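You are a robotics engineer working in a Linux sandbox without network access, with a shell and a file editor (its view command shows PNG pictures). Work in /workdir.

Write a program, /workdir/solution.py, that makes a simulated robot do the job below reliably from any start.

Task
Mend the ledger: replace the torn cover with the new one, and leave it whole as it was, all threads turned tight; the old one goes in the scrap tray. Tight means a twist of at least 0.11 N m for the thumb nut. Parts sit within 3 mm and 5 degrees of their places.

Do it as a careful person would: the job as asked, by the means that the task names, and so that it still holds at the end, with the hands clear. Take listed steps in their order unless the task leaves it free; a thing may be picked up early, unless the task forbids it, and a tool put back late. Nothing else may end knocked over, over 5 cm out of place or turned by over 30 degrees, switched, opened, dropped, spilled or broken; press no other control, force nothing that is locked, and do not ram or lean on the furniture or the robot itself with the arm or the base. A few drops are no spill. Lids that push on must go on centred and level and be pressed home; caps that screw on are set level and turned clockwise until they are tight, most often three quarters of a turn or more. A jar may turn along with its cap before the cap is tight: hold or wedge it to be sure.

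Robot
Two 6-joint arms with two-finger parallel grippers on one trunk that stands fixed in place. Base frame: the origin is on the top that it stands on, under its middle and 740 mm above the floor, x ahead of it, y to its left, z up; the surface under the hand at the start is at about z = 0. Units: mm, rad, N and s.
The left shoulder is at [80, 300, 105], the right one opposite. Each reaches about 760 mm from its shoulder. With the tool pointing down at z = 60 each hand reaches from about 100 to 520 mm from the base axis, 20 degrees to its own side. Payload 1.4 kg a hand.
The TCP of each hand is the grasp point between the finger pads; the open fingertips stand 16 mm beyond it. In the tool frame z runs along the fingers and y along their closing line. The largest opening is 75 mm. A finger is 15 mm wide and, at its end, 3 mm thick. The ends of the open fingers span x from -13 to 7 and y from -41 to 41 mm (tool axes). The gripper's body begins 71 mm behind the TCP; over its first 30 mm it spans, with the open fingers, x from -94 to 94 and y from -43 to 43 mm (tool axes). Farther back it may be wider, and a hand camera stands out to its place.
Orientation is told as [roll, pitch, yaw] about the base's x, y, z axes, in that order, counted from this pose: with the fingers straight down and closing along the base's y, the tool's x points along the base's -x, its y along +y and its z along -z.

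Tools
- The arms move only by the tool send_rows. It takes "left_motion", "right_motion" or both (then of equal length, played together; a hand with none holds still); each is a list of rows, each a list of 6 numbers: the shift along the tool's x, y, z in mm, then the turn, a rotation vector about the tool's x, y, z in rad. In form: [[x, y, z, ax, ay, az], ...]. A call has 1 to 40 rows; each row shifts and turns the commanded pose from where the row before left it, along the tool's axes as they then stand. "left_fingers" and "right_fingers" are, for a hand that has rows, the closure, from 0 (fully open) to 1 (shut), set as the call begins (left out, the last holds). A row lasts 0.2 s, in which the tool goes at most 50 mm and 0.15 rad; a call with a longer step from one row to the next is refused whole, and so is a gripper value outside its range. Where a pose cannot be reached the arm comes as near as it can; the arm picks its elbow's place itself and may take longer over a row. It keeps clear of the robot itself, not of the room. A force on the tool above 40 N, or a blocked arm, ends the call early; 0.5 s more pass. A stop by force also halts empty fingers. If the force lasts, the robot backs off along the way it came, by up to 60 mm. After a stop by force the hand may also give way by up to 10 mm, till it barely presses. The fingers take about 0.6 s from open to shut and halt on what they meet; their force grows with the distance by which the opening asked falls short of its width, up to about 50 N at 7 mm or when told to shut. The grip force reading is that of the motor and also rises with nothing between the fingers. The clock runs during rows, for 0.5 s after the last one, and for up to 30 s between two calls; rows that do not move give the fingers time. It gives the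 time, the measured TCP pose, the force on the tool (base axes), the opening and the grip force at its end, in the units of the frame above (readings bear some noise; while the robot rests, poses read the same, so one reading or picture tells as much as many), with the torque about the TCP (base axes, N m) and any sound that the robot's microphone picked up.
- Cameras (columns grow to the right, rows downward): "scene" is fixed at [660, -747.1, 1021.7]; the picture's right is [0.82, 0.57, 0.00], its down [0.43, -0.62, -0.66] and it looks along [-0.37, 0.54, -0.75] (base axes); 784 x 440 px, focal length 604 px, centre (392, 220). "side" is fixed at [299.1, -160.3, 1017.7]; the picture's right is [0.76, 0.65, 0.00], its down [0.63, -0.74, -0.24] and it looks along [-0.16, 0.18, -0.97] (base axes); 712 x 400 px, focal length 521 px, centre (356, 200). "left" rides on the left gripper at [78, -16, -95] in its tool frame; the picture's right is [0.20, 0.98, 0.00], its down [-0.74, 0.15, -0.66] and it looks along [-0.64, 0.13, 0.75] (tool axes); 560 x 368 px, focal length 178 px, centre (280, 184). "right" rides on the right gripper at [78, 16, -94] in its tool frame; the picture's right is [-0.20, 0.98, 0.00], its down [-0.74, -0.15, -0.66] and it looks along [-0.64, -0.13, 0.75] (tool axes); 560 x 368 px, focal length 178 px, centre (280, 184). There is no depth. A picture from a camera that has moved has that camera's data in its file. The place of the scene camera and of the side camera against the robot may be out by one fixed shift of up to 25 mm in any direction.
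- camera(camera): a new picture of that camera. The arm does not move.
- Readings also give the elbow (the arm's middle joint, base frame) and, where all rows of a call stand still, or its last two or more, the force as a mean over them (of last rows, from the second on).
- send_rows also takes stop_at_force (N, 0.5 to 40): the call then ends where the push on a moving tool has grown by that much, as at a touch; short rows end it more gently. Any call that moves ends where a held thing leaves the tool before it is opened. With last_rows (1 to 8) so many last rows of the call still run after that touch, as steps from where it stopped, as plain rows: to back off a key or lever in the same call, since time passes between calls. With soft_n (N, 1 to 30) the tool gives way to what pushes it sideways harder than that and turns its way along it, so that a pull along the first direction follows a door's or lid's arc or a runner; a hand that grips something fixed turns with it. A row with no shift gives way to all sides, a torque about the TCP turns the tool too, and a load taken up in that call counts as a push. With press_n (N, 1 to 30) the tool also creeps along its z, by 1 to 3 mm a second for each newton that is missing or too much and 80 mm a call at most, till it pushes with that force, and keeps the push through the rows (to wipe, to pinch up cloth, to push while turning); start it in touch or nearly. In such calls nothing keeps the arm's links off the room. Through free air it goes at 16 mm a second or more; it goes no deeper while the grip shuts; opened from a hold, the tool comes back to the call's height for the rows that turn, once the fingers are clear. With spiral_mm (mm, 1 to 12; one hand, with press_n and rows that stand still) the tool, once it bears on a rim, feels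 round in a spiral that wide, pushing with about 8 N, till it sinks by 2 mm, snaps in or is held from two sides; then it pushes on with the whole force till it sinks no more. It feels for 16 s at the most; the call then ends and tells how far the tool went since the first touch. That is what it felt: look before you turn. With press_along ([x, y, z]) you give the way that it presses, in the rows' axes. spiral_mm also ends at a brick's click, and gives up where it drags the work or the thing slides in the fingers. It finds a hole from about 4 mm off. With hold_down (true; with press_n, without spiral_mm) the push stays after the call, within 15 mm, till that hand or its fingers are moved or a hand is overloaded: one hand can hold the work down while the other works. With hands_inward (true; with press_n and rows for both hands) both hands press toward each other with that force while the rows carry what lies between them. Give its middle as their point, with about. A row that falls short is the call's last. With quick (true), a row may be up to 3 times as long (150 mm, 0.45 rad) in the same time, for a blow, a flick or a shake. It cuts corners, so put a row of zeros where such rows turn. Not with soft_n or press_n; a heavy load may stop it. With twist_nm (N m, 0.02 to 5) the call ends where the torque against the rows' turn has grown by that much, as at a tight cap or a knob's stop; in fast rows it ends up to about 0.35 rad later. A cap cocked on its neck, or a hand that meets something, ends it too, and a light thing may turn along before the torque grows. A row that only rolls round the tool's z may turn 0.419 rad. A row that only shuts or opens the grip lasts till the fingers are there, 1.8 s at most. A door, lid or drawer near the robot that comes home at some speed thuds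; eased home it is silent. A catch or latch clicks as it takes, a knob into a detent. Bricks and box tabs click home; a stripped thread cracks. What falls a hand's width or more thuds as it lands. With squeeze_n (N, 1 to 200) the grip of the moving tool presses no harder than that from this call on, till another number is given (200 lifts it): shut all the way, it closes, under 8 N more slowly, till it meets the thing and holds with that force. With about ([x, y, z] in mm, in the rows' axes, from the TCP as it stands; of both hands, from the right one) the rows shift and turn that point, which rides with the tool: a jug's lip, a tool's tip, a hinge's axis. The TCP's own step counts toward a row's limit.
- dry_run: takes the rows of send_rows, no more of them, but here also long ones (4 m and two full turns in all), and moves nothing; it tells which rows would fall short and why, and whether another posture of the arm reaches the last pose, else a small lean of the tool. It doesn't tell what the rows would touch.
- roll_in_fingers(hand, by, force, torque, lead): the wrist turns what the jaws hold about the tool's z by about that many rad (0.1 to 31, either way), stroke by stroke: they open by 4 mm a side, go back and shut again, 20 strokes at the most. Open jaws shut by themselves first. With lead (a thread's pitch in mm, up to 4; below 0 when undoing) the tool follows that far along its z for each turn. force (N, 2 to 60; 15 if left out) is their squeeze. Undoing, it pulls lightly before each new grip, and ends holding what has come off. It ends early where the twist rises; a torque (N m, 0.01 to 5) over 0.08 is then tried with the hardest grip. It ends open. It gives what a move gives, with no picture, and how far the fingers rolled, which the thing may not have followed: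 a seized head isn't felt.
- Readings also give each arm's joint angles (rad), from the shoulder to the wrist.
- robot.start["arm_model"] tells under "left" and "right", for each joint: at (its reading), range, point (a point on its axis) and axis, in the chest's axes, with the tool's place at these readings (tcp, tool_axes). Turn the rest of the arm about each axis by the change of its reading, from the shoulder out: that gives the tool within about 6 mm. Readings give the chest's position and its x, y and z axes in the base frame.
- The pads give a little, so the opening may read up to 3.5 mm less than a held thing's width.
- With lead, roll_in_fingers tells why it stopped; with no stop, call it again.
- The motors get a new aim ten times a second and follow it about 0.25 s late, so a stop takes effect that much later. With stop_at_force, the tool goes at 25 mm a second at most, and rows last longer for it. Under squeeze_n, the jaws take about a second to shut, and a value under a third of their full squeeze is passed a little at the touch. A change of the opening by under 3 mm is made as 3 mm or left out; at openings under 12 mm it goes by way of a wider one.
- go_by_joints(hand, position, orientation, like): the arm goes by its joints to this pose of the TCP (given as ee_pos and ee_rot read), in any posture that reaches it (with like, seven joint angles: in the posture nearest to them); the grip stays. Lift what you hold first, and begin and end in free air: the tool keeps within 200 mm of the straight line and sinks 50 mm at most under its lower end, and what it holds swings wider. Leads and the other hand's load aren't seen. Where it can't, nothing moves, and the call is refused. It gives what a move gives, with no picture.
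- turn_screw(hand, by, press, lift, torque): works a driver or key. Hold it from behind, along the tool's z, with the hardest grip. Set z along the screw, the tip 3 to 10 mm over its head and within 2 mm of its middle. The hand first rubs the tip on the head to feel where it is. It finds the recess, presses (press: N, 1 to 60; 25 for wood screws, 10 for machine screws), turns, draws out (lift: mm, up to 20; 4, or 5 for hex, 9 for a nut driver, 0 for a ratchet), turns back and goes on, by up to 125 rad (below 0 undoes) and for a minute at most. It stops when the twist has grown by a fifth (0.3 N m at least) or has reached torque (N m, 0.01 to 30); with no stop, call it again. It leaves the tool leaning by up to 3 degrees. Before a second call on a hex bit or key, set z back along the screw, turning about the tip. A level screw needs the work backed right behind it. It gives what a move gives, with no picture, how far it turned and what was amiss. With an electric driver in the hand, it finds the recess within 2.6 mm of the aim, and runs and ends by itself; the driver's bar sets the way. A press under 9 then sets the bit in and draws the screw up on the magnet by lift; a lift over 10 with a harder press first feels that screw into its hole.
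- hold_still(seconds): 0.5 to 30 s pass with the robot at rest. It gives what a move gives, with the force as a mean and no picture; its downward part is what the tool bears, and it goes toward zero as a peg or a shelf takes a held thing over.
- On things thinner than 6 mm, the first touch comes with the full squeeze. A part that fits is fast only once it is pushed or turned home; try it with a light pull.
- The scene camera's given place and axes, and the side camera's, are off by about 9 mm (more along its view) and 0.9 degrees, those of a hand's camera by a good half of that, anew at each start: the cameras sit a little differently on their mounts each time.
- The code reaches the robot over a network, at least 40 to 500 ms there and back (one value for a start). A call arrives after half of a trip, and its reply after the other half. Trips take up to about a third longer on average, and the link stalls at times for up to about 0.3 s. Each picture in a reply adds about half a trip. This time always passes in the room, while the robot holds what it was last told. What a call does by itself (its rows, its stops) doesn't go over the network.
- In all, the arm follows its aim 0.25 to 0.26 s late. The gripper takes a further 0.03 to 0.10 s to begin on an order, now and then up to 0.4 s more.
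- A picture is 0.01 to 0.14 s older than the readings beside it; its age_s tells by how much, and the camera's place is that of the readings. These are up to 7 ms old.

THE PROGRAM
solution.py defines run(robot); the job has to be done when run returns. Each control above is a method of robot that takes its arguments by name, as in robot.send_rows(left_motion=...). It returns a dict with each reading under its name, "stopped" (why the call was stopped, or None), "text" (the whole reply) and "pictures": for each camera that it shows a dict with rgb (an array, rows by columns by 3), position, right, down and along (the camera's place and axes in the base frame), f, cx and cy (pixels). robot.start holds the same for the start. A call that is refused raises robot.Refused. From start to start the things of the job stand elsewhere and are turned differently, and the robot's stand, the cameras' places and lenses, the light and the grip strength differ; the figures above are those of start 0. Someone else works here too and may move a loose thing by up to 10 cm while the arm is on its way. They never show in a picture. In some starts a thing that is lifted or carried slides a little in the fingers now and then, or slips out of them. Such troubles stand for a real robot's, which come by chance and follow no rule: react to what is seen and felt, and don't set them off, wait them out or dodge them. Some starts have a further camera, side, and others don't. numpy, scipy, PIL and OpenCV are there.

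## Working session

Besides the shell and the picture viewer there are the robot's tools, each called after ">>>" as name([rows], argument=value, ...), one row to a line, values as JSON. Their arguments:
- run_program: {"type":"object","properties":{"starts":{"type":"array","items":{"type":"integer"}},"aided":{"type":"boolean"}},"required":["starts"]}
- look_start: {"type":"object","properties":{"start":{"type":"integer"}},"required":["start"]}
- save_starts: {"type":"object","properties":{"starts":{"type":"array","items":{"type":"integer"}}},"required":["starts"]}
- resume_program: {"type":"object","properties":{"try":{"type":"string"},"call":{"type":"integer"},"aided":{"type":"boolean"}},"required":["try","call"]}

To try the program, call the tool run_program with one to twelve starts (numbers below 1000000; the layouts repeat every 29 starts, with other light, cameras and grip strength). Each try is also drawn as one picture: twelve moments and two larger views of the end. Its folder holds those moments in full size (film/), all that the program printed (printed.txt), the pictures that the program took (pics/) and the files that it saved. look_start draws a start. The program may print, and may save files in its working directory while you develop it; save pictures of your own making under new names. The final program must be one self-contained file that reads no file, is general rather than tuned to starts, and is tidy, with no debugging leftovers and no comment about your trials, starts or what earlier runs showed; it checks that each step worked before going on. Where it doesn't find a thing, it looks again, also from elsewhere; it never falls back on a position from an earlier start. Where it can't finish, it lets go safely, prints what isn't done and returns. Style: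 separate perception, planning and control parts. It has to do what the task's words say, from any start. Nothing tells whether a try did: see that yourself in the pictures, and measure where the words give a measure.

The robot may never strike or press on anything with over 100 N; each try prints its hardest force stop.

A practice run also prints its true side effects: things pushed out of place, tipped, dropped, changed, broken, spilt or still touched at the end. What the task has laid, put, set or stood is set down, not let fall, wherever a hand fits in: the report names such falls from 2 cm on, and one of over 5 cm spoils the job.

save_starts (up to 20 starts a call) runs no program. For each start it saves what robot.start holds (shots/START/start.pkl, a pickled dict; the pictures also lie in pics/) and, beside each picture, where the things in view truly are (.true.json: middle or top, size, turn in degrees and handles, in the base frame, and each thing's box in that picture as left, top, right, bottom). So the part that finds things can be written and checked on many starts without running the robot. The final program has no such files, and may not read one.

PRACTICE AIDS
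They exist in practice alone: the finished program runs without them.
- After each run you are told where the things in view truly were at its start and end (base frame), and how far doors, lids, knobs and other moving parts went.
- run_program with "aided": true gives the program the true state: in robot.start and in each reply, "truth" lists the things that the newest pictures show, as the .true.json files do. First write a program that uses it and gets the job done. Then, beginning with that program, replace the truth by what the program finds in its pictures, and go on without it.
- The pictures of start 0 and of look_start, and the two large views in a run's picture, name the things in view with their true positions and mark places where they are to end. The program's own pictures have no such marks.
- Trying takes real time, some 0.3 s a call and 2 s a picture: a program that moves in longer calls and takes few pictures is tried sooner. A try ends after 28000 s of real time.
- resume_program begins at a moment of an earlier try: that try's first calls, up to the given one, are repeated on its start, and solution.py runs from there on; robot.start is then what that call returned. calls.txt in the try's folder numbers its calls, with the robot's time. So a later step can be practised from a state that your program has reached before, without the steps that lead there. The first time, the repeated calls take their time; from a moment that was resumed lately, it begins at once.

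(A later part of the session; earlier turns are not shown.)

```bash
cd /workdir; cat src/j_task.py
```

```text
# =====================================================================================
# The job
# =====================================================================================

class Hands:
    """The two arms with their cameras: going somewhere, finding a thing, carrying it."""

    def __init__(self, robot):
        self.robot = robot
        chains = {side: Chain(robot.start, side) for side in ("left", "right")}
        self.calibration = Calibration(robot.start, chains)
        self.world = World(self.calibration)
        self.arms = {side: Arm(robot, side, self.world) for side in chains}
        self.reaches = [arm.reach for arm in self.arms.values()]
        self.is_surveyed = False
        self.practised = set()

    def survey(self):
        """Maps the table, finds the big things, and learns from them where the hands truly are."""
        world, views = self.world, []
        for side in self.arms:
            fingers = fit_outline(fingers_outline(side), Picture(self.robot.start["pictures"][side]),
                                  inverse(self.calibration.mount(side)), (4.5, 2.7, 4.5) + (0.005,) * 3)
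            if fingers.share > 0.6:
                self.calibration.add(side, None, fingers)
        for arm in self.arms.values():
            for pose in survey_poses(arm.reach):
                self.travel(arm, pose)
                views.append(arm.view())
                for cover in (world.torn, world.new):
                    world.sight(views[-1], cover)
            self.park(arm)
        for view in views:
            world.note_table(view)
            if view.side == "left" or world.tray.pose is None:
                world.sight(view, world.tray)
        for thing in (world.torn, world.new, world.tray):
            if thing.pose is None:
                self.find(thing)
        self.is_surveyed = True

    def use(self, side):
        """The arm of this side, once the other one is out of its way."""
        for arm in self.arms.values():
            if arm.side != side:
                self.park(arm)
        return self.arms[side]

    def park(self, arm):
        if not arm.is_parked:
            self.travel(arm, arm.reach.around(0.25, 230, 162))
            arm.is_parked = True

    def rise(self, arm, z=HOVER):
        angles = highest_over(arm.reach, arm.pose, z) if arm.pose[2, 3] < z - 6 else None
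        if angles is not None:
            arm.glide([self.calibration.tool(arm.side, angles)], stride=10)

    def travel(self, arm, goal, opening=None):
        self.rise(arm)
        if arm.was_stopped and arm.pose[2, 3] > 65:
            arm.reset_command()
        poses = route(arm.reach, arm.angles, goal, self.world.terrain(), max(arm.opening, opening or 0))
        if poses is None:
            raise Trouble(f"the {arm.side} hand has no clear way to {goal[:3, 3].round()}")
        arm.trim = np.zeros(6)
        arm.glide(poses, stride=35, opening=opening)

    def look(self, arm, thing):
        view = arm.view()
        is_seen = self.world.sight(view, thing)
        self.world.note_table(view)
        return is_seen

    def inspect(self, thing, point, sides=None, views=1):
        """Goes to look at a place till the thing has been seen so many times."""
        seen = 0
        nearest = min(self.reaches, key=lambda reach: np.linalg.norm(reach.chain.foot - point))
        for side in sides or [nearest.side]:
            arm = self.use(side)
            for tries, pose in enumerate(viewing_poses(arm.reach, point, self.world.terrain())):
                try:
                    self.travel(arm, pose)
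                except Trouble:
                    continue
                seen += self.look(arm, thing)
                if seen >= views or tries - seen >= 1:
                    break
        return seen > 0

    def find(self, thing):
        """Looks where the thing was, then where the fixed cameras show its colour, then everywhere."""
        if thing.pose is not None and self.inspect(thing, thing.pose[:3, 3]):
            return
        for arm in self.arms.values():
            self.park(arm)
        for camera in self.robot.start["pictures"].keys() & {"scene", "side"}:
            picture = Picture(self.robot.camera(camera=camera)["pictures"][camera])
            for place in rough_places(picture, thing, thing.level, count=3):
                if self.world.terrain().is_open(place[:3, 3]) and self.inspect(thing, place[:3, 3]):
                    return
        for side in self.arms:
            arm = self.use(side)
            for pose in survey_poses(arm.reach):
                self.travel(arm, pose)
                if self.look(arm, thing):
                    self.inspect(thing, thing.pose[:3, 3])
                    return
        raise Trouble(f"the {thing.name} is nowhere to be seen")

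    def practise(self, side, cover):
        """Before an arm first touches anything, it looks at a cover from several sides."""
        if side not in self.practised:
            if not self.inspect(cover, apply(cover.pose, (30, 0, 0)), [side], views=5):
                self.find(cover)
            self.practised.add(side)

    def close_in(self, arm, thing, grip_for, opening):
        """Brings the open fingers round a thing, looking on the way whether it is still there."""
        def check(leeway):
            aim = grip_for()
            if not self.look(arm, thing) or distance(aim, grip_for()) > leeway:
                raise Trouble(f"the {thing.name} is not where it was")
            return distance(aim, grip_for())

        self.travel(arm, shift(z=max(24, HOVER - grip_for()[2, 3])) @ grip_for(), opening)
        if arm.pose[2, 3] > grip_for()[2, 3] + 34:
            arm.glide([shift(z=26) @ grip_for()], stride=12)
        if check(25) > 3:
            arm.glide([shift(z=22) @ grip_for()], stride=10)
        arm.glide([shift(z=7) @ grip_for()], stride=6)
        check(4)
        arm.settle(shift(z=3.5) @ grip_for(), 1.0, 4)
        arm.follow([grip_for()], stride=2, rest=1)
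        if arm.pose[2, 3] > grip_for()[2, 3] + 2:
            arm.feel(shift(z=-2) @ grip_for(), 4)

    def pick(self, arm, thing, grip_for, opening, squeeze):
        self.close_in(arm, thing, grip_for, opening)
        if not arm.shut(squeeze):
            raise Trouble(f"the fingers did not close on the {thing.name}")
        if thing in self.world.nuts:
            thing.pose = flat_pose(*thing.pose[:3, 3], tool_yaw(arm.pose))
        hold = inverse(arm.pose) @ thing.pose
        if thing in self.world.nuts:
            hold[1, 3] = 0
        elif not thing.astray:
            thing.refuge = thing.pose @ shift(-26 if thing.on_ledger else 0)
        arm.take(thing, hold)

    def carry(self, arm, goal):
        """Lifts the held thing and takes it low over the table to above the goal."""
        start, terrain = arm.pose @ arm.hold, self.world.terrain()
        start = flattened(start, start[2, 3])
        poses = carry_path(arm.reach, arm.held, arm.hold, start, goal, terrain)
        if poses is None:
            raise Trouble(f"there is no way to carry the {arm.held.name}")
        arm.trim = np.zeros(6)
        arm.glide([shift(z=3) @ poses[0]], stride=4)
        arm.check_hold()
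        poses = carry_path(arm.reach, arm.held, arm.hold, start, goal, terrain) or poses
        arm.settle(poses[0], 2.5, 2)
        arm.glide(poses, stride=20)
        return arm.check_hold()

    def approach(self, arm, target, place_for):
        """Carries the held thing to a place by its target, and finds the target anew from there."""
        for _ in range(3):
            before = target.pose
            if not self.world.sight(self.carry(arm, place_for()), target, arm.held not in self.world.nuts):
                break
            if distance(before, target.pose) < 20:
                return
        raise Trouble(f"the {target.name} is not where it was")

    def set_down(self, arm, goal, opening):
        """Lowers the held thing till it bears on what is at the goal's height, and leaves it there."""
        tool = goal @ inverse(arm.hold)
        if arm.pose[2, 3] > tool[2, 3] + 16 and arm.feel(shift(z=8) @ tool, 9, stride=5):
            raise Trouble(f"something is in the way of the {arm.held.name}")
        arm.settle(shift(z=6) @ tool, 2.0, 3)
        for _ in range(2):
            arm.feel(shift(z=-5) @ tool, 4)
            if arm.pose[2, 3] < tool[2, 3] + 2:
                break
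        thing = arm.let_go()
        thing.level = goal[2, 3]
        thing.pose = flattened(thing.pose, thing.level)
        arm.open(opening)
        self.rise(arm)
        if not self.look(arm, thing):
            thing.astray = True
            raise Trouble(f"the {thing.name} does not lie as it was put")

    def put_aside(self, arm, taker=None):
        """Puts a held cover back, or a held nut on the table where the taker's hand can get it."""
        world, thing, start = self.world, arm.held, arm.pose @ arm.hold
        if thing in world.nuts:
            goal = nut_rest(arm.reach, (taker or arm).reach, thing, arm.hold, start, world.terrain(),
                            world.new.pose[:2, 3])
        else:
            goal = thing.refuge
        if goal is None:
            raise Trouble(f"there is no room for the {thing.name}")
        self.carry(arm, goal)
        self.set_down(arm, goal, 42)

    def clear_hands(self):
        """Leaves both hands empty, open and lifted; what one holds is first set down."""
        for arm in self.arms.values():
            if arm.held is not None:
                try:
                    self.put_aside(arm)
                except Trouble as trouble:
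                    print(trouble)
            if arm.held is not None:
                arm.feel(shift(z=-(arm.pose @ arm.hold)[2, 3] - 4) @ arm.pose, 6)
                arm.let_go(astray=True)
            if not arm.is_parked:
                arm.open(max(42, arm.opening))
                self.rise(arm)
        for thing in self.world.placed():
            if thing.astray:
                self.world.note_fall(thing)


class Job(Hands):
    """Mending the ledger. Each step starts from what is known now, so it can be tried again."""

    WIGGLE = ((0, 0, 0), (0, 5, 0), (0, -5, 0), (0, 0, 0), (4, 0, 0), (-4, 0, 0), (0, 0, 0),
              (0, 0, 0.03), (0, 0, -0.03), (0, 0, 0))

    def __init__(self, robot):
        super().__init__(robot)
        self.tight, self.crossed = set(), set()     # posts
        self.is_checked = False

    def turner_at(self, post):
        sweep = plan_sweep(self.reaches, self.world.cover, post, self.world.terrain())
        if sweep is None:
            raise Trouble("no hand has room to turn the nut")
        if sweep.side not in self.practised:
            self.practise(sweep.side, self.world.cover)
            return self.turner_at(post)
        return NutTurner(self.use(sweep.side), post, sweep)

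    def reach_round_nut(self, post):
        """Puts the open fingers round the nut on this post."""
        turner = self.turner_at(post)
        self.close_in(turner.arm, self.world.cover, lambda: turner.grip(turner.sweep.view), turner.OPENING)
        turner.arm.trim = np.zeros(6)
        if turner.look() is None and not turner.arm.shut(turner.SQUEEZE):
            nut = self.world.nuts[post]
            nut.pose, nut.astray = shift(*self.world.post_place(post)), True
            self.world.note_nut(post, None)
            raise Trouble("the nut is not on its post")
        return turner

    def take_nut_off(self, post):
        turner = self.reach_round_nut(post)
        turner.undo()
        self.crossed.discard(post)
        self.put_aside(turner.arm)

    def pick_nut(self, nut, arms):
        """Picks a loose nut up with the first of these arms that can; gives that arm."""
        for arm in arms:
            for grip in nut_grips(arm.reach, nut.pose[:3, 3], self.world.terrain(nut))[:1]:
                self.practise(arm.side, self.world.new)
                self.pick(self.use(arm.side), nut,
                          lambda: down_pose(nut.pose[:3, 3] + (0, 0, NUT_GRIP), tool_yaw(grip)), 42, 30)
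                return arm
        raise Trouble("no hand can take the thumb nut")

    def fetch_fallen_nut(self, post):
        """Takes a nut that has fallen to a good place on the table, unless it is back on its post."""
        world, nut = self.world, self.world.nuts[post]
        if np.linalg.norm(nut.pose[:2, 3] - world.post_place(post)[:2]) < 6:
            nut.pose, nut.astray = None, False
            world.note_nut(post, NUT_FREE)
        else:
            self.put_aside(self.pick_nut(nut, self.arms.values()))

    def bring_cover(self, cover, goals):
        """Picks the cover up with a hand that can take it to one of the goals; gives that arm and move.

        If need be, the other hand first sets it down within this one's reach.
        """
        for _ in range(5):
            move = plan_cover_move(self.reaches, cover, goals, self.world.terrain(cover))
            if move is None:
                raise Trouble(f"no hand can bring the {cover.name} to its place")
            if move.side not in self.practised:
                self.practise(move.side, cover)
                continue
            arm = self.use(move.side)
            self.pick(arm, cover, lambda: cover.pose @ move.grip, 46, 45)
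            dress_cover(cover)
            if move.is_last:
                return arm, move
            self.carry(arm, move.goal)
            self.set_down(arm, move.goal, 40)
        raise Trouble(f"the {cover.name} gets no nearer to its place")

    def scrap_torn_cover(self):
        world = self.world

        def goals():
            return [world.tray.pose @ flat_pose(0, 0, TRAY_FLOOR, turn) @ shift(x=-4) for turn in (0, np.pi)]

        def goal():
            return min(goals(), key=lambda goal: abs(wrap(yaw_of(goal) - yaw_of(move.goal))))

        self.find(world.tray)
        arm, move = self.bring_cover(world.torn, goals())
        self.approach(arm, world.tray, lambda: peek_pose(arm.held, goal(), move.grip, world.terrain()))
        arm.glide([flattened(goal(), TRAY_HEIGHT + CLEARANCE) @ inverse(arm.hold)], stride=12)
        self.set_down(arm, goal(), 36)
        if not world.is_scrapped():
            raise Trouble("the torn cover does not lie in the tray")

    def fit_new_cover(self):
        world, cover = self.world, self.world.new

        def goal():
            return flattened(world.ledger.pose, PAGES_HEIGHT)

        self.find(world.ledger)
        arm, move = self.bring_cover(cover, [goal()])
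        for _ in range(3):
            self.approach(arm, world.ledger, lambda: peek_pose(arm.held, goal(), move.grip, world.terrain()))
            if self.seat_cover(arm):
                break
        else:
            raise Trouble("the new cover does not go onto the posts")
        arm.let_go().pose = goal()
        world.note_on_ledger(cover)
        arm.open(40)
        self.rise(arm)
        if not (self.look(arm, cover) or self.inspect(cover, cover.pose[:3, 3], [arm.side])):
            dress_cover(cover)
            cover.astray = True
            raise Trouble("the new cover does not lie flat on the pages")

    def seat_cover(self, arm):
        """Lowers the held cover over the posts, wiggling it past their ledges; tells whether it is home."""
        def tool_at(z, x=0.0, y=0.0, turn=0.0):
            return (flattened(self.world.ledger.pose, z) @ flat_pose(BAR_MIDDLE + x, y, 0, turn)
                    @ shift(-BAR_MIDDLE) @ inverse(hold))

        hold = arm.hold
        arm.glide([tool_at(POST_HEIGHT + 10), tool_at(POST_HEIGHT + 6)], stride=8)
        arm.check_hold()
        hold = arm.hold
        arm.settle(tool_at(POST_HEIGHT + 3), 0.5, 8)
        arm.follow([tool_at(NUT_SEAT - 1)], stride=1.5, rest=1)
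        for count in range(9):
            holes = apply(arm.pose @ arm.hold, POSTS)[:, 2]
            if holes.max() < PAGES_HEIGHT + 2.5:
                arm.follow([tool_at(PAGES_HEIGHT - 8)], stride=2, rest=1)
                return True
            if count >= 3 and holes.max() > POST_HEIGHT - 3:
                break
            arm.follow([tool_at(holes.mean() - 7, *step) for step in self.WIGGLE], stride=2.5, rest=1)
            arm.check_hold()
        return False

    def put_nut_on(self, post):
        world, turner = self.world, self.turner_at(post)
        arm, sweep = turner.arm, turner.sweep
        picker = self.pick_nut(world.nuts[post], sorted(self.arms.values(), key=lambda other: other is not arm))
        if picker is not arm:
            return self.put_aside(picker, taker=arm)
        for _ in range(3):
            self.approach(arm, world.new,
                          lambda: flat_pose(*world.post_place(post)[:2], POST_HEIGHT + 16, sweep.view))
            if turner.start_thread():
                return self.tighten_nut(post, turner)
        raise Trouble("the nut does not take on its thread")

    def tighten_nut(self, post, turner=None):
        turner = turner or self.reach_round_nut(post)
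        is_seated = turner.tighten()
        (self.tight if is_seated else self.crossed).add(post)
        self.rise(turner.arm)
        if not is_seated:
            raise Trouble("the nut has jammed above its seat")

    def check_work(self):
        for thing in (self.world.tray, self.world.torn, self.world.new):
            self.find(thing)
        self.is_checked = self.world.is_scrapped()

    def next_step(self):
        """The step that is due, its arguments and the things that it relies on; None at the end."""
        world = self.world
        if not self.is_surveyed:
            return self.survey, (), []
        for post, nut in enumerate(world.nuts):
            if nut.astray:
                return self.fetch_fallen_nut, (post,), [nut]
        for post, height in enumerate(world.nut_heights):
            if height is not None and (world.torn.on_ledger or post in self.crossed):
                return self.take_nut_off, (post,), [world.cover]
        if not world.is_scrapped():
            return self.scrap_torn_cover, (), [world.torn]
        if not world.new.on_ledger:
            return self.fit_new_cover, (), [world.new]
        for post, height in enumerate(world.nut_heights):
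            if height is None:
                return self.put_nut_on, (post,), [world.new, world.nuts[post]]
            if post not in self.tight:
                return self.tighten_nut, (post,), [world.new]
        return None if self.is_checked else (self.check_work, (), [])

    def left_undone(self):
        world = self.world
        parts = (("the torn cover is not in the scrap tray", world.is_scrapped()),
                 ("the new cover is not on the ledger", world.new.on_ledger),
                 ("the thumb nuts are not both tight on the new cover", len(self.tight) == len(POSTS)))
        return [part for part, is_done in parts if not is_done]

    def mend(self):
        """Does step after step. After a trouble it clears the hands and finds the things anew."""
        failures, is_in_doubt = Counter(), False
        while max(failures.values(), default=0) < 7:
            name = "clear_hands"
            try:
                if is_in_doubt:
                    self.clear_hands()
                if self.next_step() is None:
                    break
                step, arguments, things = self.next_step()
                name = step.__name__, arguments
                for thing in things if is_in_doubt else []:
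                    self.find(thing)
                is_in_doubt = False
                step(*arguments)
            except Trouble as trouble:
                print(trouble)
                failures[name] += 1
                is_in_doubt = True

    def finish(self):
        try:
            self.clear_hands()
            for arm in self.arms.values():
                self.park(arm)
        except Trouble as trouble:
            print(trouble)
        undone = self.left_undone()
        print("Not done: " + "; ".join(undone) if undone else "The ledger is mended.")


def run(robot):
    job = Job(robot)
    try:
        job.mend()
    finally:
        job.finish()
```

```bash
cd /workdir; cat src/e_search.py src/f_calibration.py src/g_world.py
```

```text
# =====================================================================================
# Perception, second part: colours on a plan of the table
# =====================================================================================

class Plan:
    """A grid over all of the table that the arms can work on; rows go with x, columns with y."""

    LOW, HIGH = np.array([-40.0, -660.0]), np.array([640.0, 660.0])

    def __init__(self, cell):
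        self.cell = cell
        axes = [np.arange(low, high, cell) for low, high in zip(self.LOW, self.HIGH)]
        self.places = np.stack(np.meshgrid(*axes, indexing="ij"), -1)
        self.shape = self.places.shape[:2]

    def cells(self, points):
        cells = np.round((np.asarray(points)[..., :2] - self.LOW) / self.cell).astype(int)
        return tuple(np.moveaxis(np.clip(cells, 0, np.array(self.shape) - 1), -1, 0))

    def footprint(self, corners):
        mask = np.zeros(self.shape, np.uint8)
        cells = ((corners[:, :2] - self.LOW) / self.cell)[:, ::-1]
        cv2.fillConvexPoly(mask, cv2.convexHull(np.round(cells * 16).astype(np.int32)), 1, shift=4)
        return mask > 0

    def tinted(self, picture, z, tints):
        """For each tint, the cells that show it if what the picture shows lies at height z."""
        points = np.concatenate([self.places, np.full((*self.shape, 1), z)], -1)
        seen = apply(inverse(picture.pose), points)
        steep = np.linalg.norm(seen, axis=-1) < 3.2 * (picture.pose[2, 3] - z)
        pixels = picture.project(seen).astype(np.float32)
        chroma = cv2.remap(picture.chroma, pixels[..., 0], pixels[..., 1], cv2.INTER_LINEAR)
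        shown = picture.shows(seen) & steep
        return [(shown & has_tint(chroma, tint)).astype(np.float32) for tint in tints]


def has_tint(chroma, tint):
    wanted, leeway = TINTS[tint]
    if tint in ("grey", "white"):
        return np.linalg.norm(chroma - wanted, axis=-1) < leeway
    ratio = (chroma[..., 0] + 1j * chroma[..., 1]) / complex(*wanted)
    return (np.abs(np.angle(ratio)) < leeway) & (np.abs(ratio) > 0.6)


def rough_places(picture, thing, level, count=2):
    """Poses at which a patch of the thing's colour and size stands out from the table."""
    is_round = thing.half[0] == thing.half[1]
    plan = Plan(2.5 if is_round else 6.0)
    own, table = plan.tinted(picture, level + thing.face, (thing.tint, "green"))
    reach = int(np.linalg.norm(thing.half) / plan.cell) + 6
    offsets = np.moveaxis(np.mgrid[-reach:reach + 1, -reach:reach + 1], 0, -1) * plan.cell
    yaws = np.radians([0] if is_round else range(0, 180, 9))
    scores = []
    for yaw in yaws:
        beyond = (np.abs(offsets @ rotation((0, 0, yaw))[:2, :2]) - thing.half).max(-1) / plan.cell
        inside, around = beyond <= 0, (beyond > 1) & (beyond <= 4)
        inside, around = (inside / inside.sum(), around / around.sum())
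        scores.append(cv2.filter2D(own, -1, inside - around, borderType=cv2.BORDER_CONSTANT)
                      + cv2.filter2D(table, -1, around / 3 - inside, borderType=cv2.BORDER_CONSTANT))
    best, best_yaw = np.max(scores, axis=0), yaws[np.argmax(scores, axis=0)]
    poses = []
    for _ in range(count):
        cell = np.unravel_index(best.argmax(), best.shape)
        if best[cell] < (0.55 if is_round else 0.25):
            break
        poses.append(flat_pose(*plan.places[cell], level, best_yaw[cell]))
        best[np.linalg.norm(plan.places - plan.places[cell], axis=-1) < 1.2 * thing.half[0] + 8] = 0
    return poses


class Terrain:
    """Heights on the table. What is neither bare table nor a known thing counts as tall."""

    TALL = 118.0

    def __init__(self, plan, green, lain, things):
        """green: the cells seen as bare table; lain: those on which a thing of the job has lain."""
        self.plan, self.top = plan, np.zeros(plan.shape, bool)
        table = green | ndimage.binary_dilation(lain)
        if green.any():
            patches, _ = ndimage.label(table)
            self.top = plan.footprint(plan.places[patches == np.bincount(patches[table]).argmax()])
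        tall = ndimage.binary_opening(self.top & ~table, iterations=3)
        self.heights = np.zeros(plan.shape)
        for thing in things:
            for solid in thing.solids:
                corners = apply(thing.pose, box_corners(*solid))
                cells = plan.footprint(corners)
                self.heights[cells] = np.maximum(self.heights[cells], corners[:, 2].max())
        self.padded = ndimage.grey_dilation(self.heights, size=(5, 5))
        self.padded[ndimage.binary_dilation(tall, iterations=4) & ~lain] = self.TALL
        self.heights[ndimage.binary_dilation(tall, iterations=2) & ~lain] = self.TALL
        self.room = ndimage.distance_transform_edt(self.top & (self.heights == 0)) * plan.cell

    def is_open(self, point):
        """Whether a thing of the job could lie at this point."""
        cell = self.plan.cells(point)
        return bool(self.top[cell] and self.heights[cell] < self.TALL)

    def headroom(self, points):
        """How far the lowest of these points is over what stands under or close beside it."""
        return float((points[..., 2] - self.padded[self.plan.cells(points)]).min())

    def elbow_room(self, points):
        """How far these points are from anything that is not bare table."""
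        return float(self.room[self.plan.cells(points)].min())


# =====================================================================================
# Perception, third part: learning from the pictures where the hands truly are
# =====================================================================================

class Calibration:
    """Fits each arm's joint offsets, sag, camera mount and footing to all sightings so far.

    A sighting is of the hand's own fingers or of a landmark: a thing that lies flat at a known
    height and has not moved since it was first seen.
    """

    SAG = np.radians([0.0, 0.1, 0.25, 0.85, 0.85, 0.0])     # a joint's usual give per N m
    SPREAD = np.r_[[0.035] * 6, np.radians([1e-3, 0.15, 0.15, 0.3, 0.3, 1e-3]),
                   (2.8, 2.8, 6.0), [0.005] * 3, (14.0, 4.0, 2.0), (0.005, 0.012, 1e-4)]
    COUNT = len(SPREAD)
    PLAY = 0.0012                                           # what no fit explains, a joint

    def __init__(self, start, chains):
        self.chains = chains
        self.values = {side: np.zeros(self.COUNT) for side in chains}
        self.mounts = {}
        for side in chains:
            mount = inverse(read_pose(start, side)) @ Picture(start["pictures"][side]).pose
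            mount[:3, 3] = (77.8, -16.15 if side == "left" else 16.15, -94.9)
            self.mounts[side] = mount
        self.landmarks, self.sightings = [], []
        self.covariance = {side: np.diag(self.SPREAD ** 2) for side in chains}

    def bend(self, side, angles):
        """True less read joint angles."""
        values = self.values[side]
        return values[:6] + (self.SAG + values[6:12]) * self.chains[side].weight_torques(angles)

    def footing(self, side):
        """From the arm's own frame to the true one."""
        foot, values = self.chains[side].foot, self.values[side]
        return make_pose(foot + values[18:21], values[21:24]) @ make_pose(-foot)

    def tool(self, side, angles):
        return self.footing(side) @ self.chains[side].forward(angles + self.bend(side, angles))

    def angles(self, side, tool, guess=None):
        """The joint angles that are read when the tool truly has this pose, or None."""
        angles = self.chains[side].solve(inverse(self.footing(side)) @ tool, guess)
        return None if angles is None else angles - self.bend(side, angles)

    def mount(self, side):
        values = self.values[side]
        return self.mounts[side] @ make_pose(values[12:15], values[15:18])

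    def slopes(self, side, angles, pose):
        """How a thing seen at this pose shifts, in its own axes, with each of an arm's values."""
        chain = self.chains[side]
        tool, axes, points = chain.links(angles + self.bend(side, angles))
        to_thing = inverse(pose) @ self.footing(side)
        joints = adjoint(to_thing) @ np.r_[np.cross(points, axes).T, axes.T]
        return np.c_[joints, joints * chain.weight_torques(angles),
                     adjoint(to_thing @ tool @ self.mount(side)),
                     adjoint(to_thing @ make_pose(chain.foot))]

    def doubt(self, side, angles, pose):
        """How far a thing seen at this pose may truly be off, as a twist in its axes."""
        slopes = self.slopes(side, angles, pose)
        variance = np.diag(slopes @ self.covariance[side] @ slopes.T)
        return np.sqrt(variance + (slopes[:, :6] ** 2).sum(1) * self.PLAY ** 2)

    def new_landmark(self, pose):
        self.landmarks.append(pose.copy())
        return len(self.landmarks) - 1

    def add(self, side, angles, fit, landmark=None):
        noise = 0.3 * np.linalg.inv(fit.weight + np.diag([1e-3] * 3 + [50.0] * 3))
        noise += np.diag([0.15 ** 2] * 3 + [0.001 ** 2] * 3)
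        if landmark is not None:
            joints = self.slopes(side, angles, self.landmarks[landmark])[:, :6]
            noise += joints @ joints.T * self.PLAY ** 2
        whiten = np.linalg.inv(np.linalg.cholesky(noise))
        self.sightings.append((side, angles, fit.free_pose, whiten, landmark))
        for _ in range(4 if len(self.sightings) < 16 else 2):
            self.improve()

    def improve(self):
        """One Gauss-Newton step, in which sightings that disagree with the rest count less."""
        columns = {side: slice(self.COUNT * k, self.COUNT * (k + 1))
                   for k, side in enumerate(self.chains)}
        size = 2 * self.COUNT + 3 * len(self.landmarks)
        weight, pull = np.eye(size) * 1e-6, np.zeros(size)
        for side, own in columns.items():
            weight[own, own] = np.diag(self.SPREAD ** -2)
            pull[own] = -self.values[side] / self.SPREAD ** 2
        misses, slopes = zip(*(self.linearise(sighting, columns, size) for sighting in self.sightings))
        misses, slopes = np.array(misses), np.array(slopes)
        trust = np.ones(len(misses))
        for _ in range(4):
            total = weight + np.einsum("k,kij,kil->jl", trust, slopes, slopes, optimize=True)
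            step = np.linalg.solve(total, pull - np.einsum("k,kij,ki->j", trust, slopes, misses))
            trust = 1 / (1 + ((misses + slopes @ step) ** 2).sum(1) / 25)
        covariance = np.linalg.inv(total)
        for side, own in columns.items():
            self.values[side] += step[own]
            self.covariance[side] = covariance[own, own]
        for k, (x, y, yaw) in enumerate(step[2 * self.COUNT:].reshape(-1, 3)):
            self.landmarks[k] = self.landmarks[k] @ flat_pose(x, y, 0, yaw)

    def linearise(self, sighting, columns, size):
        side, angles, seen, whiten, landmark = sighting
        slopes = np.zeros((6, size))
        if landmark is None:
            miss = twist_of(self.mount(side) @ seen)
            slopes[:, columns[side]][:, 12:18] = adjoint(self.mount(side))
        else:
            pose = self.landmarks[landmark]
            miss = twist_of(inverse(pose) @ self.tool(side, angles) @ self.mount(side) @ seen)
            slopes[:, columns[side]] = self.slopes(side, angles, pose)
            slopes[[0, 1, 5], 2 * self.COUNT + 3 * landmark + np.arange(3)] = -1
        return whiten @ miss, whiten @ slopes


# =====================================================================================
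# Perception, fourth part: keeping track of the things
# =====================================================================================

class View(Picture):
    """A hand camera's picture, placed by the joint angles at which it was taken."""

    def __init__(self, data, side, angles, opening, calibration):
        super().__init__(data)
        self.side, self.angles, self.calibration = side, angles, calibration
        self.place()
        for body in hand_bodies(opening):
            self.hide(apply(inverse(calibration.mount(side)), body))

    def place(self):
        self.pose = self.calibration.tool(self.side, self.angles) @ self.calibration.mount(self.side)

    def masked(self, bodies):
        """A copy of the view, placed anew, with these bodies masked as well."""
        self.place()
        view = copy.copy(self)
        view.hidden = self.hidden.copy()
        for body in bodies:
            view.hide(apply(inverse(view.pose), body), grow=1)
        return view


class World:
    """What is known of the table and of the things on it."""

    def __init__(self, calibration):
        self.calibration = calibration
        self.torn, self.new = make_cover(torn=True), make_cover(torn=False)
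        self.ledger, self.tray = make_ledger(), make_tray()
        self.nuts = [make_nut() for _ in POSTS]
        self.plan = Plan(5.0)
        self.green, self.lain = np.zeros((2, *self.plan.shape), bool)
        self.nut_heights = [NUT_SEAT, NUT_SEAT]     # at each post; None while it has no nut
        self.note_on_ledger(self.torn)

    @property
    def cover(self):
        """The cover that sits on the posts."""
        return self.new if self.new.on_ledger else self.torn

    def post_place(self, post):
        return apply(self.ledger.pose, POSTS[post])

    def is_scrapped(self):
        """Whether the torn cover lies flat within the tray's walls."""
        if self.torn.pose is None or self.torn.astray or abs(self.torn.level - TRAY_FLOOR) > 1:
            return False
        corners = apply(inverse(self.tray.pose) @ self.torn.pose, self.torn.corners())
        return bool((np.abs(corners[:, :2]) < TRAY_HALF + 3).all())

    def note_on_ledger(self, cover):
        dress_cover(cover, self.nut_heights)
        cover.level, cover.astray = PAGES_HEIGHT, False

    def note_nut(self, post, height):
        self.nut_heights[post] = height
        self.note_on_ledger(self.cover)

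    def note_fall(self, thing):
        """Books a thing that left the hand as lying on whatever is under it."""
        heights = self.terrain(thing).heights[self.plan.cells(apply(thing.pose, thing.underside()))]
        thing.level = min(float(np.median(heights)), NUT_SEAT)
        thing.pose = flattened(thing.pose, thing.level)

    def placed(self):
        things = [self.torn, self.new, self.ledger, self.tray] + self.nuts
        return [thing for thing in things if thing.pose is not None]

    def note_table(self, view):
        view.place()
        self.green |= self.plan.tinted(view, 0.0, ["green"])[0] > 0

    def terrain(self, *without):
        """The terrain without these things. Once the table is mapped, what lies on it adds to the map."""
        for thing in self.placed() if self.green.any() else []:
            if not thing.astray:
                self.lain |= ndimage.binary_dilation(self.plan.footprint(apply(thing.pose, thing.corners())))
        return Terrain(self.plan, self.green, self.lain, [t for t in self.placed() if t not in without])

    def sight(self, view, thing, loaded=False):
        """Finds the thing in the view, where it was or wherever its colour shows, and notes its pose.

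        A loaded arm sags more than the calibration knows, so nothing is learnt from its views.
        """
        view = view.masked(self.in_the_way(thing))
        fits = [] if thing.pose is None else [self.fit(view, thing, thing.pose, 3, loaded)]
        if not (fits and self.bears_out(fits[0], view, thing)):
            turns = [0] if thing in self.nuts else [0, np.pi]
            changes = [flat_pose(0, 0, 0, turn) for turn in turns]
            if thing is self.tray:
                changes = [shift(x, y) for x in (-14, 0, 14) for y in (-14, 0, 14)]
            fits += [self.fit(view, thing, place @ change, 15, loaded)
                     for place in rough_places(view, thing, thing.level) for change in changes]
            fits = [fit for fit in fits if self.is_credible(fit, view, thing)]
        if not fits:
            return False

        def merit(fit):
            is_turned = thing.pose is not None and (view.pose @ fit.pose)[:3, 0] @ thing.pose[:3, 0] < 0
            return fit.merit * (0.85 if is_turned else 1.0)

        best = max(fits, key=merit)
        is_clear = best.matched > 60 and best.is_firm and not (loaded or thing.astray)
        if is_clear and thing in (self.torn, self.new):
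            self.learn(view, thing, best)
        pose = view.pose @ best.pose
        thing.pose = pose if thing.astray else flattened(pose, thing.level)
        if thing.on_ledger:
            self.ledger.pose = flattened(pose, 0)
        return True

    def fit(self, view, thing, guess, leeway, loaded):
        doubt = self.calibration.doubt(view.side, view.angles, guess)
        spread = 1.5 * doubt + (leeway, leeway, 0, 0, 0, leeway / 100)
        if loaded:
            spread += (0, 0, 1.0, 0.003, 0.003, 0)
        if thing.astray:
            slant = 0 if thing in self.nuts else 0.15
            spread += (leeway, leeway, 20, slant, slant, 0)
        stage = 0 if spread[:3].max() > 7 else 1
        return fit_outline(thing.outline, view, inverse(view.pose) @ guess, spread, stage)

    def in_the_way(self, thing):
        """The corners of those solids of other things that stand higher than this one lies."""
        solids = [apply(other.pose, box_corners(*solid))
                  for other in self.placed() if other is not thing for solid in other.solids]
        return [corners for corners in solids if corners[:, 2].max() > thing.level + thing.face + 1]

    def bears_out(self, fit, view, thing):
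        """Whether a fit leaves no doubt that the thing is where it was."""
        if fit.share > 0.9 and self.is_credible(fit, view, thing):
            return True
        return (fit.share > 0.86 and fit.matched > 0.7 * thing.least_edges and not thing.astray
                and distance(view.pose @ fit.pose, thing.pose) < 5)

    def is_credible(self, fit, view, thing):
        """It takes most of the edges; no nut is where the other one is, and nothing is in the air."""
        pose = view.pose @ fit.pose
        least_share = 0.65 if thing.astray and fit.matched > 80 else 0.8
        if fit.matched < thing.least_edges or fit.share < least_share or not fit.is_firm:
            return False
        taken = [nut.pose for nut in self.nuts if nut is not thing and nut.pose is not None]
        if thing in self.nuts and any(distance(pose, other) < 18 for other in taken):
            return False
        return not thing.astray or -8 < pose[2, 3] < POST_HEIGHT + 8

    def learn(self, view, cover, fit):
        """Hands a sighting to the calibration; a cover that has moved becomes a new landmark."""
        seen = view.pose @ fit.pose
        if cover.landmark is not None:
            miss = twist_of(inverse(self.calibration.landmarks[cover.landmark]) @ seen)
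            limit = 4 * self.calibration.doubt(view.side, view.angles, seen) + 2
            if (np.abs(miss[:2]) > limit[:2]).any() or abs(miss[5]) > 0.15:
                cover.landmark = None
        if cover.landmark is None:
            cover.landmark = self.calibration.new_landmark(flattened(seen, cover.level))
        self.calibration.add(view.side, view.angles, fit, cover.landmark)
        view.place()

    def sight_held(self, view, thing, hold):
        """The pose in the tool's axes of a thing that is in the hand, or None; it is then masked."""
        mount = self.calibration.mount(view.side)
        if thing in self.nuts:
            spreads = [(0.5, 0.3, 1.5, 1e-3, 1e-3, 1e-3), (3, 1, 5, 1e-3, 1e-3, 1e-3)]
        else:
            spreads = [(2, 4, 3, 0.04, 0.04, 0.01), (6, 12, 20, 0.15, 0.25, 0.02)]
        seen = None
        for stage, spread in zip((1, 0), spreads):
            fit = fit_outline(thing.outline, view, inverse(mount) @ hold, spread, stage)
            if fit.share > 0.62 and fit.matched > 0.7 * thing.least_edges:
                seen = hold = mount @ fit.pose
                break
        for solid in thing.solids:
            view.hide(apply(inverse(mount) @ hold, box_corners(*solid)), grow=3)
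        return seen

    def sight_nut_on_post(self, view, post):
        """The height of the underside of the nut on this post, or None if none is seen there."""
        view.place()
        fits = [fit_outline(nut_outline(), view,
                            inverse(view.pose) @ shift(*self.post_place(post)[:2], height),
                            (0.5, 0.5, 4, 0.004, 0.004, 1e-3), 1) for height in (NUT_SEAT, NUT_FREE)]
        fit = max(fits, key=lambda fit: fit.merit)
        return (view.pose @ fit.pose)[2, 3] if fit.share > 0.7 and fit.matched > 7 else None
```

```bash
cd /workdir; cat dev/debug.py; cat dev/led.py; cat dev/ed.py; cat dev/tr.py; cat dev/show2.py; ls runs | tail -30; ls runs/020_start0
```

```text
# ---- development only ----
import functools,pickle,traceback,sys,time
class Logger:
    def __init__(s,robot): s.r=robot;s.start=robot.start;s.Refused=robot.Refused;s.log=[('start',{},robot.start)];s.truth=robot.start.get('truth');s.t=0
    def __getattr__(s,name):
        def f(**k):
            r=getattr(s.r,name)(**k);s.log.append((name,k,r));s.truth=r.get('truth',s.truth);s.t=r.get('time',s.t);return r
        return f
OUT=[];LOG=[None]
def say(*a): OUT.append(f'{len(LOG[0].log)-1:3d} '+' '.join(str(x) for x in a))
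def P(T): return 'None' if T is None else '(%.1f %.1f %.1f y%.1f t%.1f)'%(*T[:3,3],np.degrees(yaw_of(T) if T[2,2]>0 else tool_yaw(T)),np.degrees(tilt_of(T)))
def TW(e): return '[%.1f %.1f %.1f | %.1f %.1f %.1f]'%(*e[:3],*np.degrees(e[3:]))
def tru(name): return ' '.join('<%g %g %g y%g t%g>'%(*t['centre'][:2],t['foot_top_z'][0],t['yaw'],t['tilt']) for t in (LOG[0].truth or []) if name in t['name'])
def wrapm(cls,name,after,before=None):
    old=getattr(cls,name)
    @functools.wraps(old)
    def new(*a,**k):
        if before: before(*a,**k)
        r=old(*a,**k)
        if after: after(r,*a,**k)
        return r
    setattr(cls,name,new)
FITS=[]
ALL=[]
_fo=fit_outline
def fit_outline(o,p,g,sp,st=0):
    f=_fo(o,p,g,sp,st);FITS.append(f)
    ALL.append(dict(call=getattr(p,'call',-1),edges=dict(vars(o.edges)),blocks=o.blocks,guess=g,spread=sp,stage=st,pose=f.pose,matched=f.matched,share=f.share,hidden=np.packbits(p.hidden),cam=p.pose.copy()));return f
wrapm(Arm,'view',lambda v,a:setattr(v,'call',len(LOG[0].log)-1))
wrapm(World,'sight',lambda r,w,v,t,loaded=False:say('sight',v.side[0],t.name,r,P(t.pose) if r else '',' '.join('%d/%.2f'%(f.matched,f.share) for f in FITS),tru(t.name) if r else ''),lambda *a,**k:FITS.clear())
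wrapm(World,'sight_held',lambda r,w,v,t,h:say('held',t.name,None if r is None else TW(twist_of(inverse(h)@r)),tru(t.name)))
wrapm(World,'sight_nut_on_post',lambda r,w,v,p:say('nut on post',r and '%.1f'%r,'exp',w.nut_heights[p] and '%.1f'%w.nut_heights[p],tru('nut')))
def _send(r,a,c,**k):
    a.reply=LOG[0].log[-1][2]
    o={x:y for x,y in k.items() if x in('opening','stop_at_force','twist_nm','press_n','spiral_mm') and y is not None}
    e=twist_of(inverse(a.command)@a.read)
    if (o and not k.get('quick')) or r or VERBOSE or (k.get('rest')==3): say('  send',a.side[0],o,P(a.pose),'lag',TW(e),'F',a.force,'M',a.moment,'w',a.opening,'STOP '+str(a.reply['stopped'])[11:75] if r else '')
    x=[l for l in a.reply['text'].split('\n') if not l.startswith(('left','right','chest','time','stopped'))]
    if x: say('   text',' / '.join(x)[:300])
VERBOSE=False
wrapm(Arm,'send',_send)
wrapm(NutTurner,'comes_up',lambda r,t:say('comes_up',r,P(t.arm.pose),t.arm.force,tru('nut')))
wrapm(NutTurner,'wind_up',lambda r,t:say('twist',r,[x[2]['left_moment'][2] for x in LOG[0].log[-14:] if 'left_moment' in x[2]],t.frictions and np.median(t.frictions),'h %.2f'%t.height,tru('nut'),tru('ledger')))
wrapm(Arm,'settle',lambda r,a,p,*x,**k:say('  settled',TW(a.miss(p))))
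wrapm(Arm,'reset_command',None,lambda a:say('  reset',TW(twist_of(inverse(a.command)@a.read))))
for n in[n for n in vars(Job) if not n.startswith('_') and n not in('next_step','mend','turner_at','confirm','left_undone') and callable(getattr(Job,n))]+['find','close_in','carry','set_down','survey','put_aside','clear_hands']:
    wrapm(Job if n in vars(Job) else Hands,n,None,lambda s,*a,n=n,**k:say('==',n,'t=%.0f'%LOG[0].t,*[getattr(x,'name',getattr(x,'side',x)) for x in a if isinstance(x,(int,str,Thing,Arm))]))
_pcm=plan_cover_move
def plan_cover_move(*a):
    t=time.time();m=_pcm(*a);say('plan',m and (m.side,'%.0f'%np.degrees(tool_yaw(m.grip)),P(m.goal),m.is_last),'%.1fs'%(time.time()-t));return m
_run=run;_ti=Trouble.__init__
def _tinit(s,*a): _ti(s,*a);say('!! trouble',*a)
Trouble.__init__=_tinit
JOBS=[];wrapm(Hands,'__init__',lambda r,s,*a:JOBS.append(s))
import copy,glob,os
RESUME=None
SNAP={}
def THINGS(w): return [w.torn,w.new,w.ledger,w.tray]+w.nuts
def snapshot(job):
    w=job.world
    return copy.deepcopy(dict(call=len(LOG[0].log)-1+OFFSET[0],cal={k:v for k,v in vars(job.calibration).items() if k!='chains'},table=w.green,lain=w.lain,heights=w.nut_heights,
        things=[{k:getattr(t,k) for k in('level','pose','landmark','on_ledger','astray')} for t in THINGS(w)],
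        arms={h:{k:v for k,v in vars(a).items() if k not in('robot','calibration','chain','reach','held','reply','world')} for h,a in job.arms.items()},
        job={k:v for k,v in vars(job).items() if isinstance(v,(bool,int,float,set,tuple))}))
def restore(job,S):
    w=job.world;vars(job.calibration).update(S['cal']);w.green=S['table'];w.lain=S.get('lain',w.lain);vars(job).update(S['job']);w.nut_heights=S.get('heights',[None,None])
    for h,a in job.arms.items(): vars(a).update(S['arms'][h])
    for t,d in zip(THINGS(w),S['things']): vars(t).update(d)
    for c in(w.torn,w.new): dress_cover(c,w.nut_heights if c.on_ledger else None)
OFFSET=[0];_next=Job.next_step;K=[0];STOP=[None];HOOK=[None]
class Enough(BaseException): pass
def next_step(job):
    if RESUME and K[0]==0:
        S=pickle.load(open(glob.glob(f'/workdir/runs/{RESUME[0]}*/snap.pkl')[0],'rb'));S=[s for s in S.values() if s['call']==RESUME[1]][-1];restore(job,S);OFFSET[0]=S['call'];K[0]=1
        if HOOK[0]: HOOK[0](job)
    call=len(LOG[0].log)-1+OFFSET[0];st=_next(job)
    if call not in SNAP:
        SNAP[call]=snapshot(job);say('STEP',st and st[0].__name__,'at call',call);pickle.dump(SNAP,open('snap.pkl','wb'))
    if STOP[0] and st and STOP[0](job,st): return None
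    return st
Job.next_step=next_step
def run(robot):
    np.set_printoptions(suppress=True,precision=2,linewidth=200)
    robot=LOG[0]=Logger(robot);t0=time.time()
    if RESUME: OFFSET[0]=RESUME[1];robot.start=pickle.load(open(glob.glob(f'/workdir/runs/{RESUME[0]}*/log.pkl')[0],'rb'))[0][2];robot.log[0]=('start',{},robot.start)
    try: _run(robot)
    except Exception: OUT.append(''.join(l+'\n' for l in traceback.format_exc().split('\n') if 'File' in l and 'in new' not in l or l[:1] not in ' '));print(traceback.format_exc()[-200:])
    finally:
        open('trace.txt','w').write('\n'.join(OUT)+'\n')
        for n,k,r in robot.log:
            for p in r.get('pictures',{}).values(): p['rgb']=np.asarray(p['rgb'],np.uint8)
        pickle.dump(robot.log,open('log.pkl','wb'));pickle.dump(ALL,open('fits.pkl','wb'))
        if JOBS:
            w=JOBS[0].world;np.save('table.npy',w.green);print('calls',len(robot.log),'sim %.0f'%robot.t,'real %.0f'%(time.time()-t0),'troubles',sum('!!' in l for l in OUT))
"""led.py RUN... : calls at which the ledger truly moved by more than 2.5 mm or 2 deg"""
from lib import *
for run in sys.argv[1:]:
    L=load(run);last=None;out=[]
    for i,(n,k,r) in enumerate(L):
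        for t in r.get('truth') or []:
            if 'ledger' in t['name']:
                v=np.array([*t['centre'][:2],t['yaw']])
                if last is None: last=v
                if np.abs(v-last)[:2].max()>2.5 or abs(v[2]-last[2])>1.5: out.append(f'{i}:{(v-last).astype(int).tolist()}');last=v
    print(run,' '.join(out))
def sub(f,a,b,n=1):
    s=open(f).read();assert s.count(a)>=1,(f,a);open(f,'w').write(s.replace(a,b) if n==0 else s.replace(a,b,n))
def cut(f,a,b,new):
    """Replaces from the start of a up to the start of b (or the end if b is None)."""
    s=open(f).read();i=s.index(a);k=len(s) if b is None else s.index(b,i);open(f,'w').write(s[:i]+new+s[k:])
A,B,C,D,E,F,G,H,I,J=['/workdir/src/'+n+'.py' for n in 'a_geometry b_kinematics c_things d_edges e_search f_calibration g_world h_planning i_control j_task'.split()]
import pickle,sys
L=pickle.load(open(f'/workdir/runs/{sys.argv[1]}/log.pkl','rb'))
a,b=int(sys.argv[2]),int(sys.argv[3]);name=sys.argv[4]
last=None
for i,(n,k,r) in enumerate(L):
    if a<=i<=b:
        t=[x for x in r.get('truth',[]) if name in x['name']]
        s=str([{k:v for k,v in x.items() if k not in('box','size','name')} for x in t[:int(sys.argv[5]) if len(sys.argv)>5 else 9]])
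        if s!=last: print(i,n,s[:400])
        last=s
"""show2.py RUN:call[:k] ... big overlays"""
from show import *
ims=[];lab=[]
for a in sys.argv[1:]:
    r,c,*k=a.split(':');L,F=fits_of(r);fs=[f for f in F if f['call']==int(c)]
    f=fs[int(k[0])] if k else max(fs,key=lambda f:f['matched']*f['share']);o,p=rebuild(L,f)
    ims.append(draw(o,p,f['pose'],1.6,.9,(40,0,520,260)));lab.append(f"{a} {f['matched']}/{f['share']:.2f}")
mont(ims,'/workdir/view/m.png',2,1,lab)
008_start4
009_start4
010_start4
011_start4
012_start4
013_start4
013_start5
014_start4
015_start4
016_start4
017_start4
018_start4
019_start0
019_start1
019_start2
019_start3
019_start5
019_start6
020_start0
020_start1
020_start10
020_start18
020_start2
020_start26
020_start27
020_start3
020_start5
020_start6
020_start7
020_start8
calls.txt
film
film.png
fits.pkl
log.pkl
pics
printed.txt
snap.pkl
solution.py
table.npy
trace.txt
```

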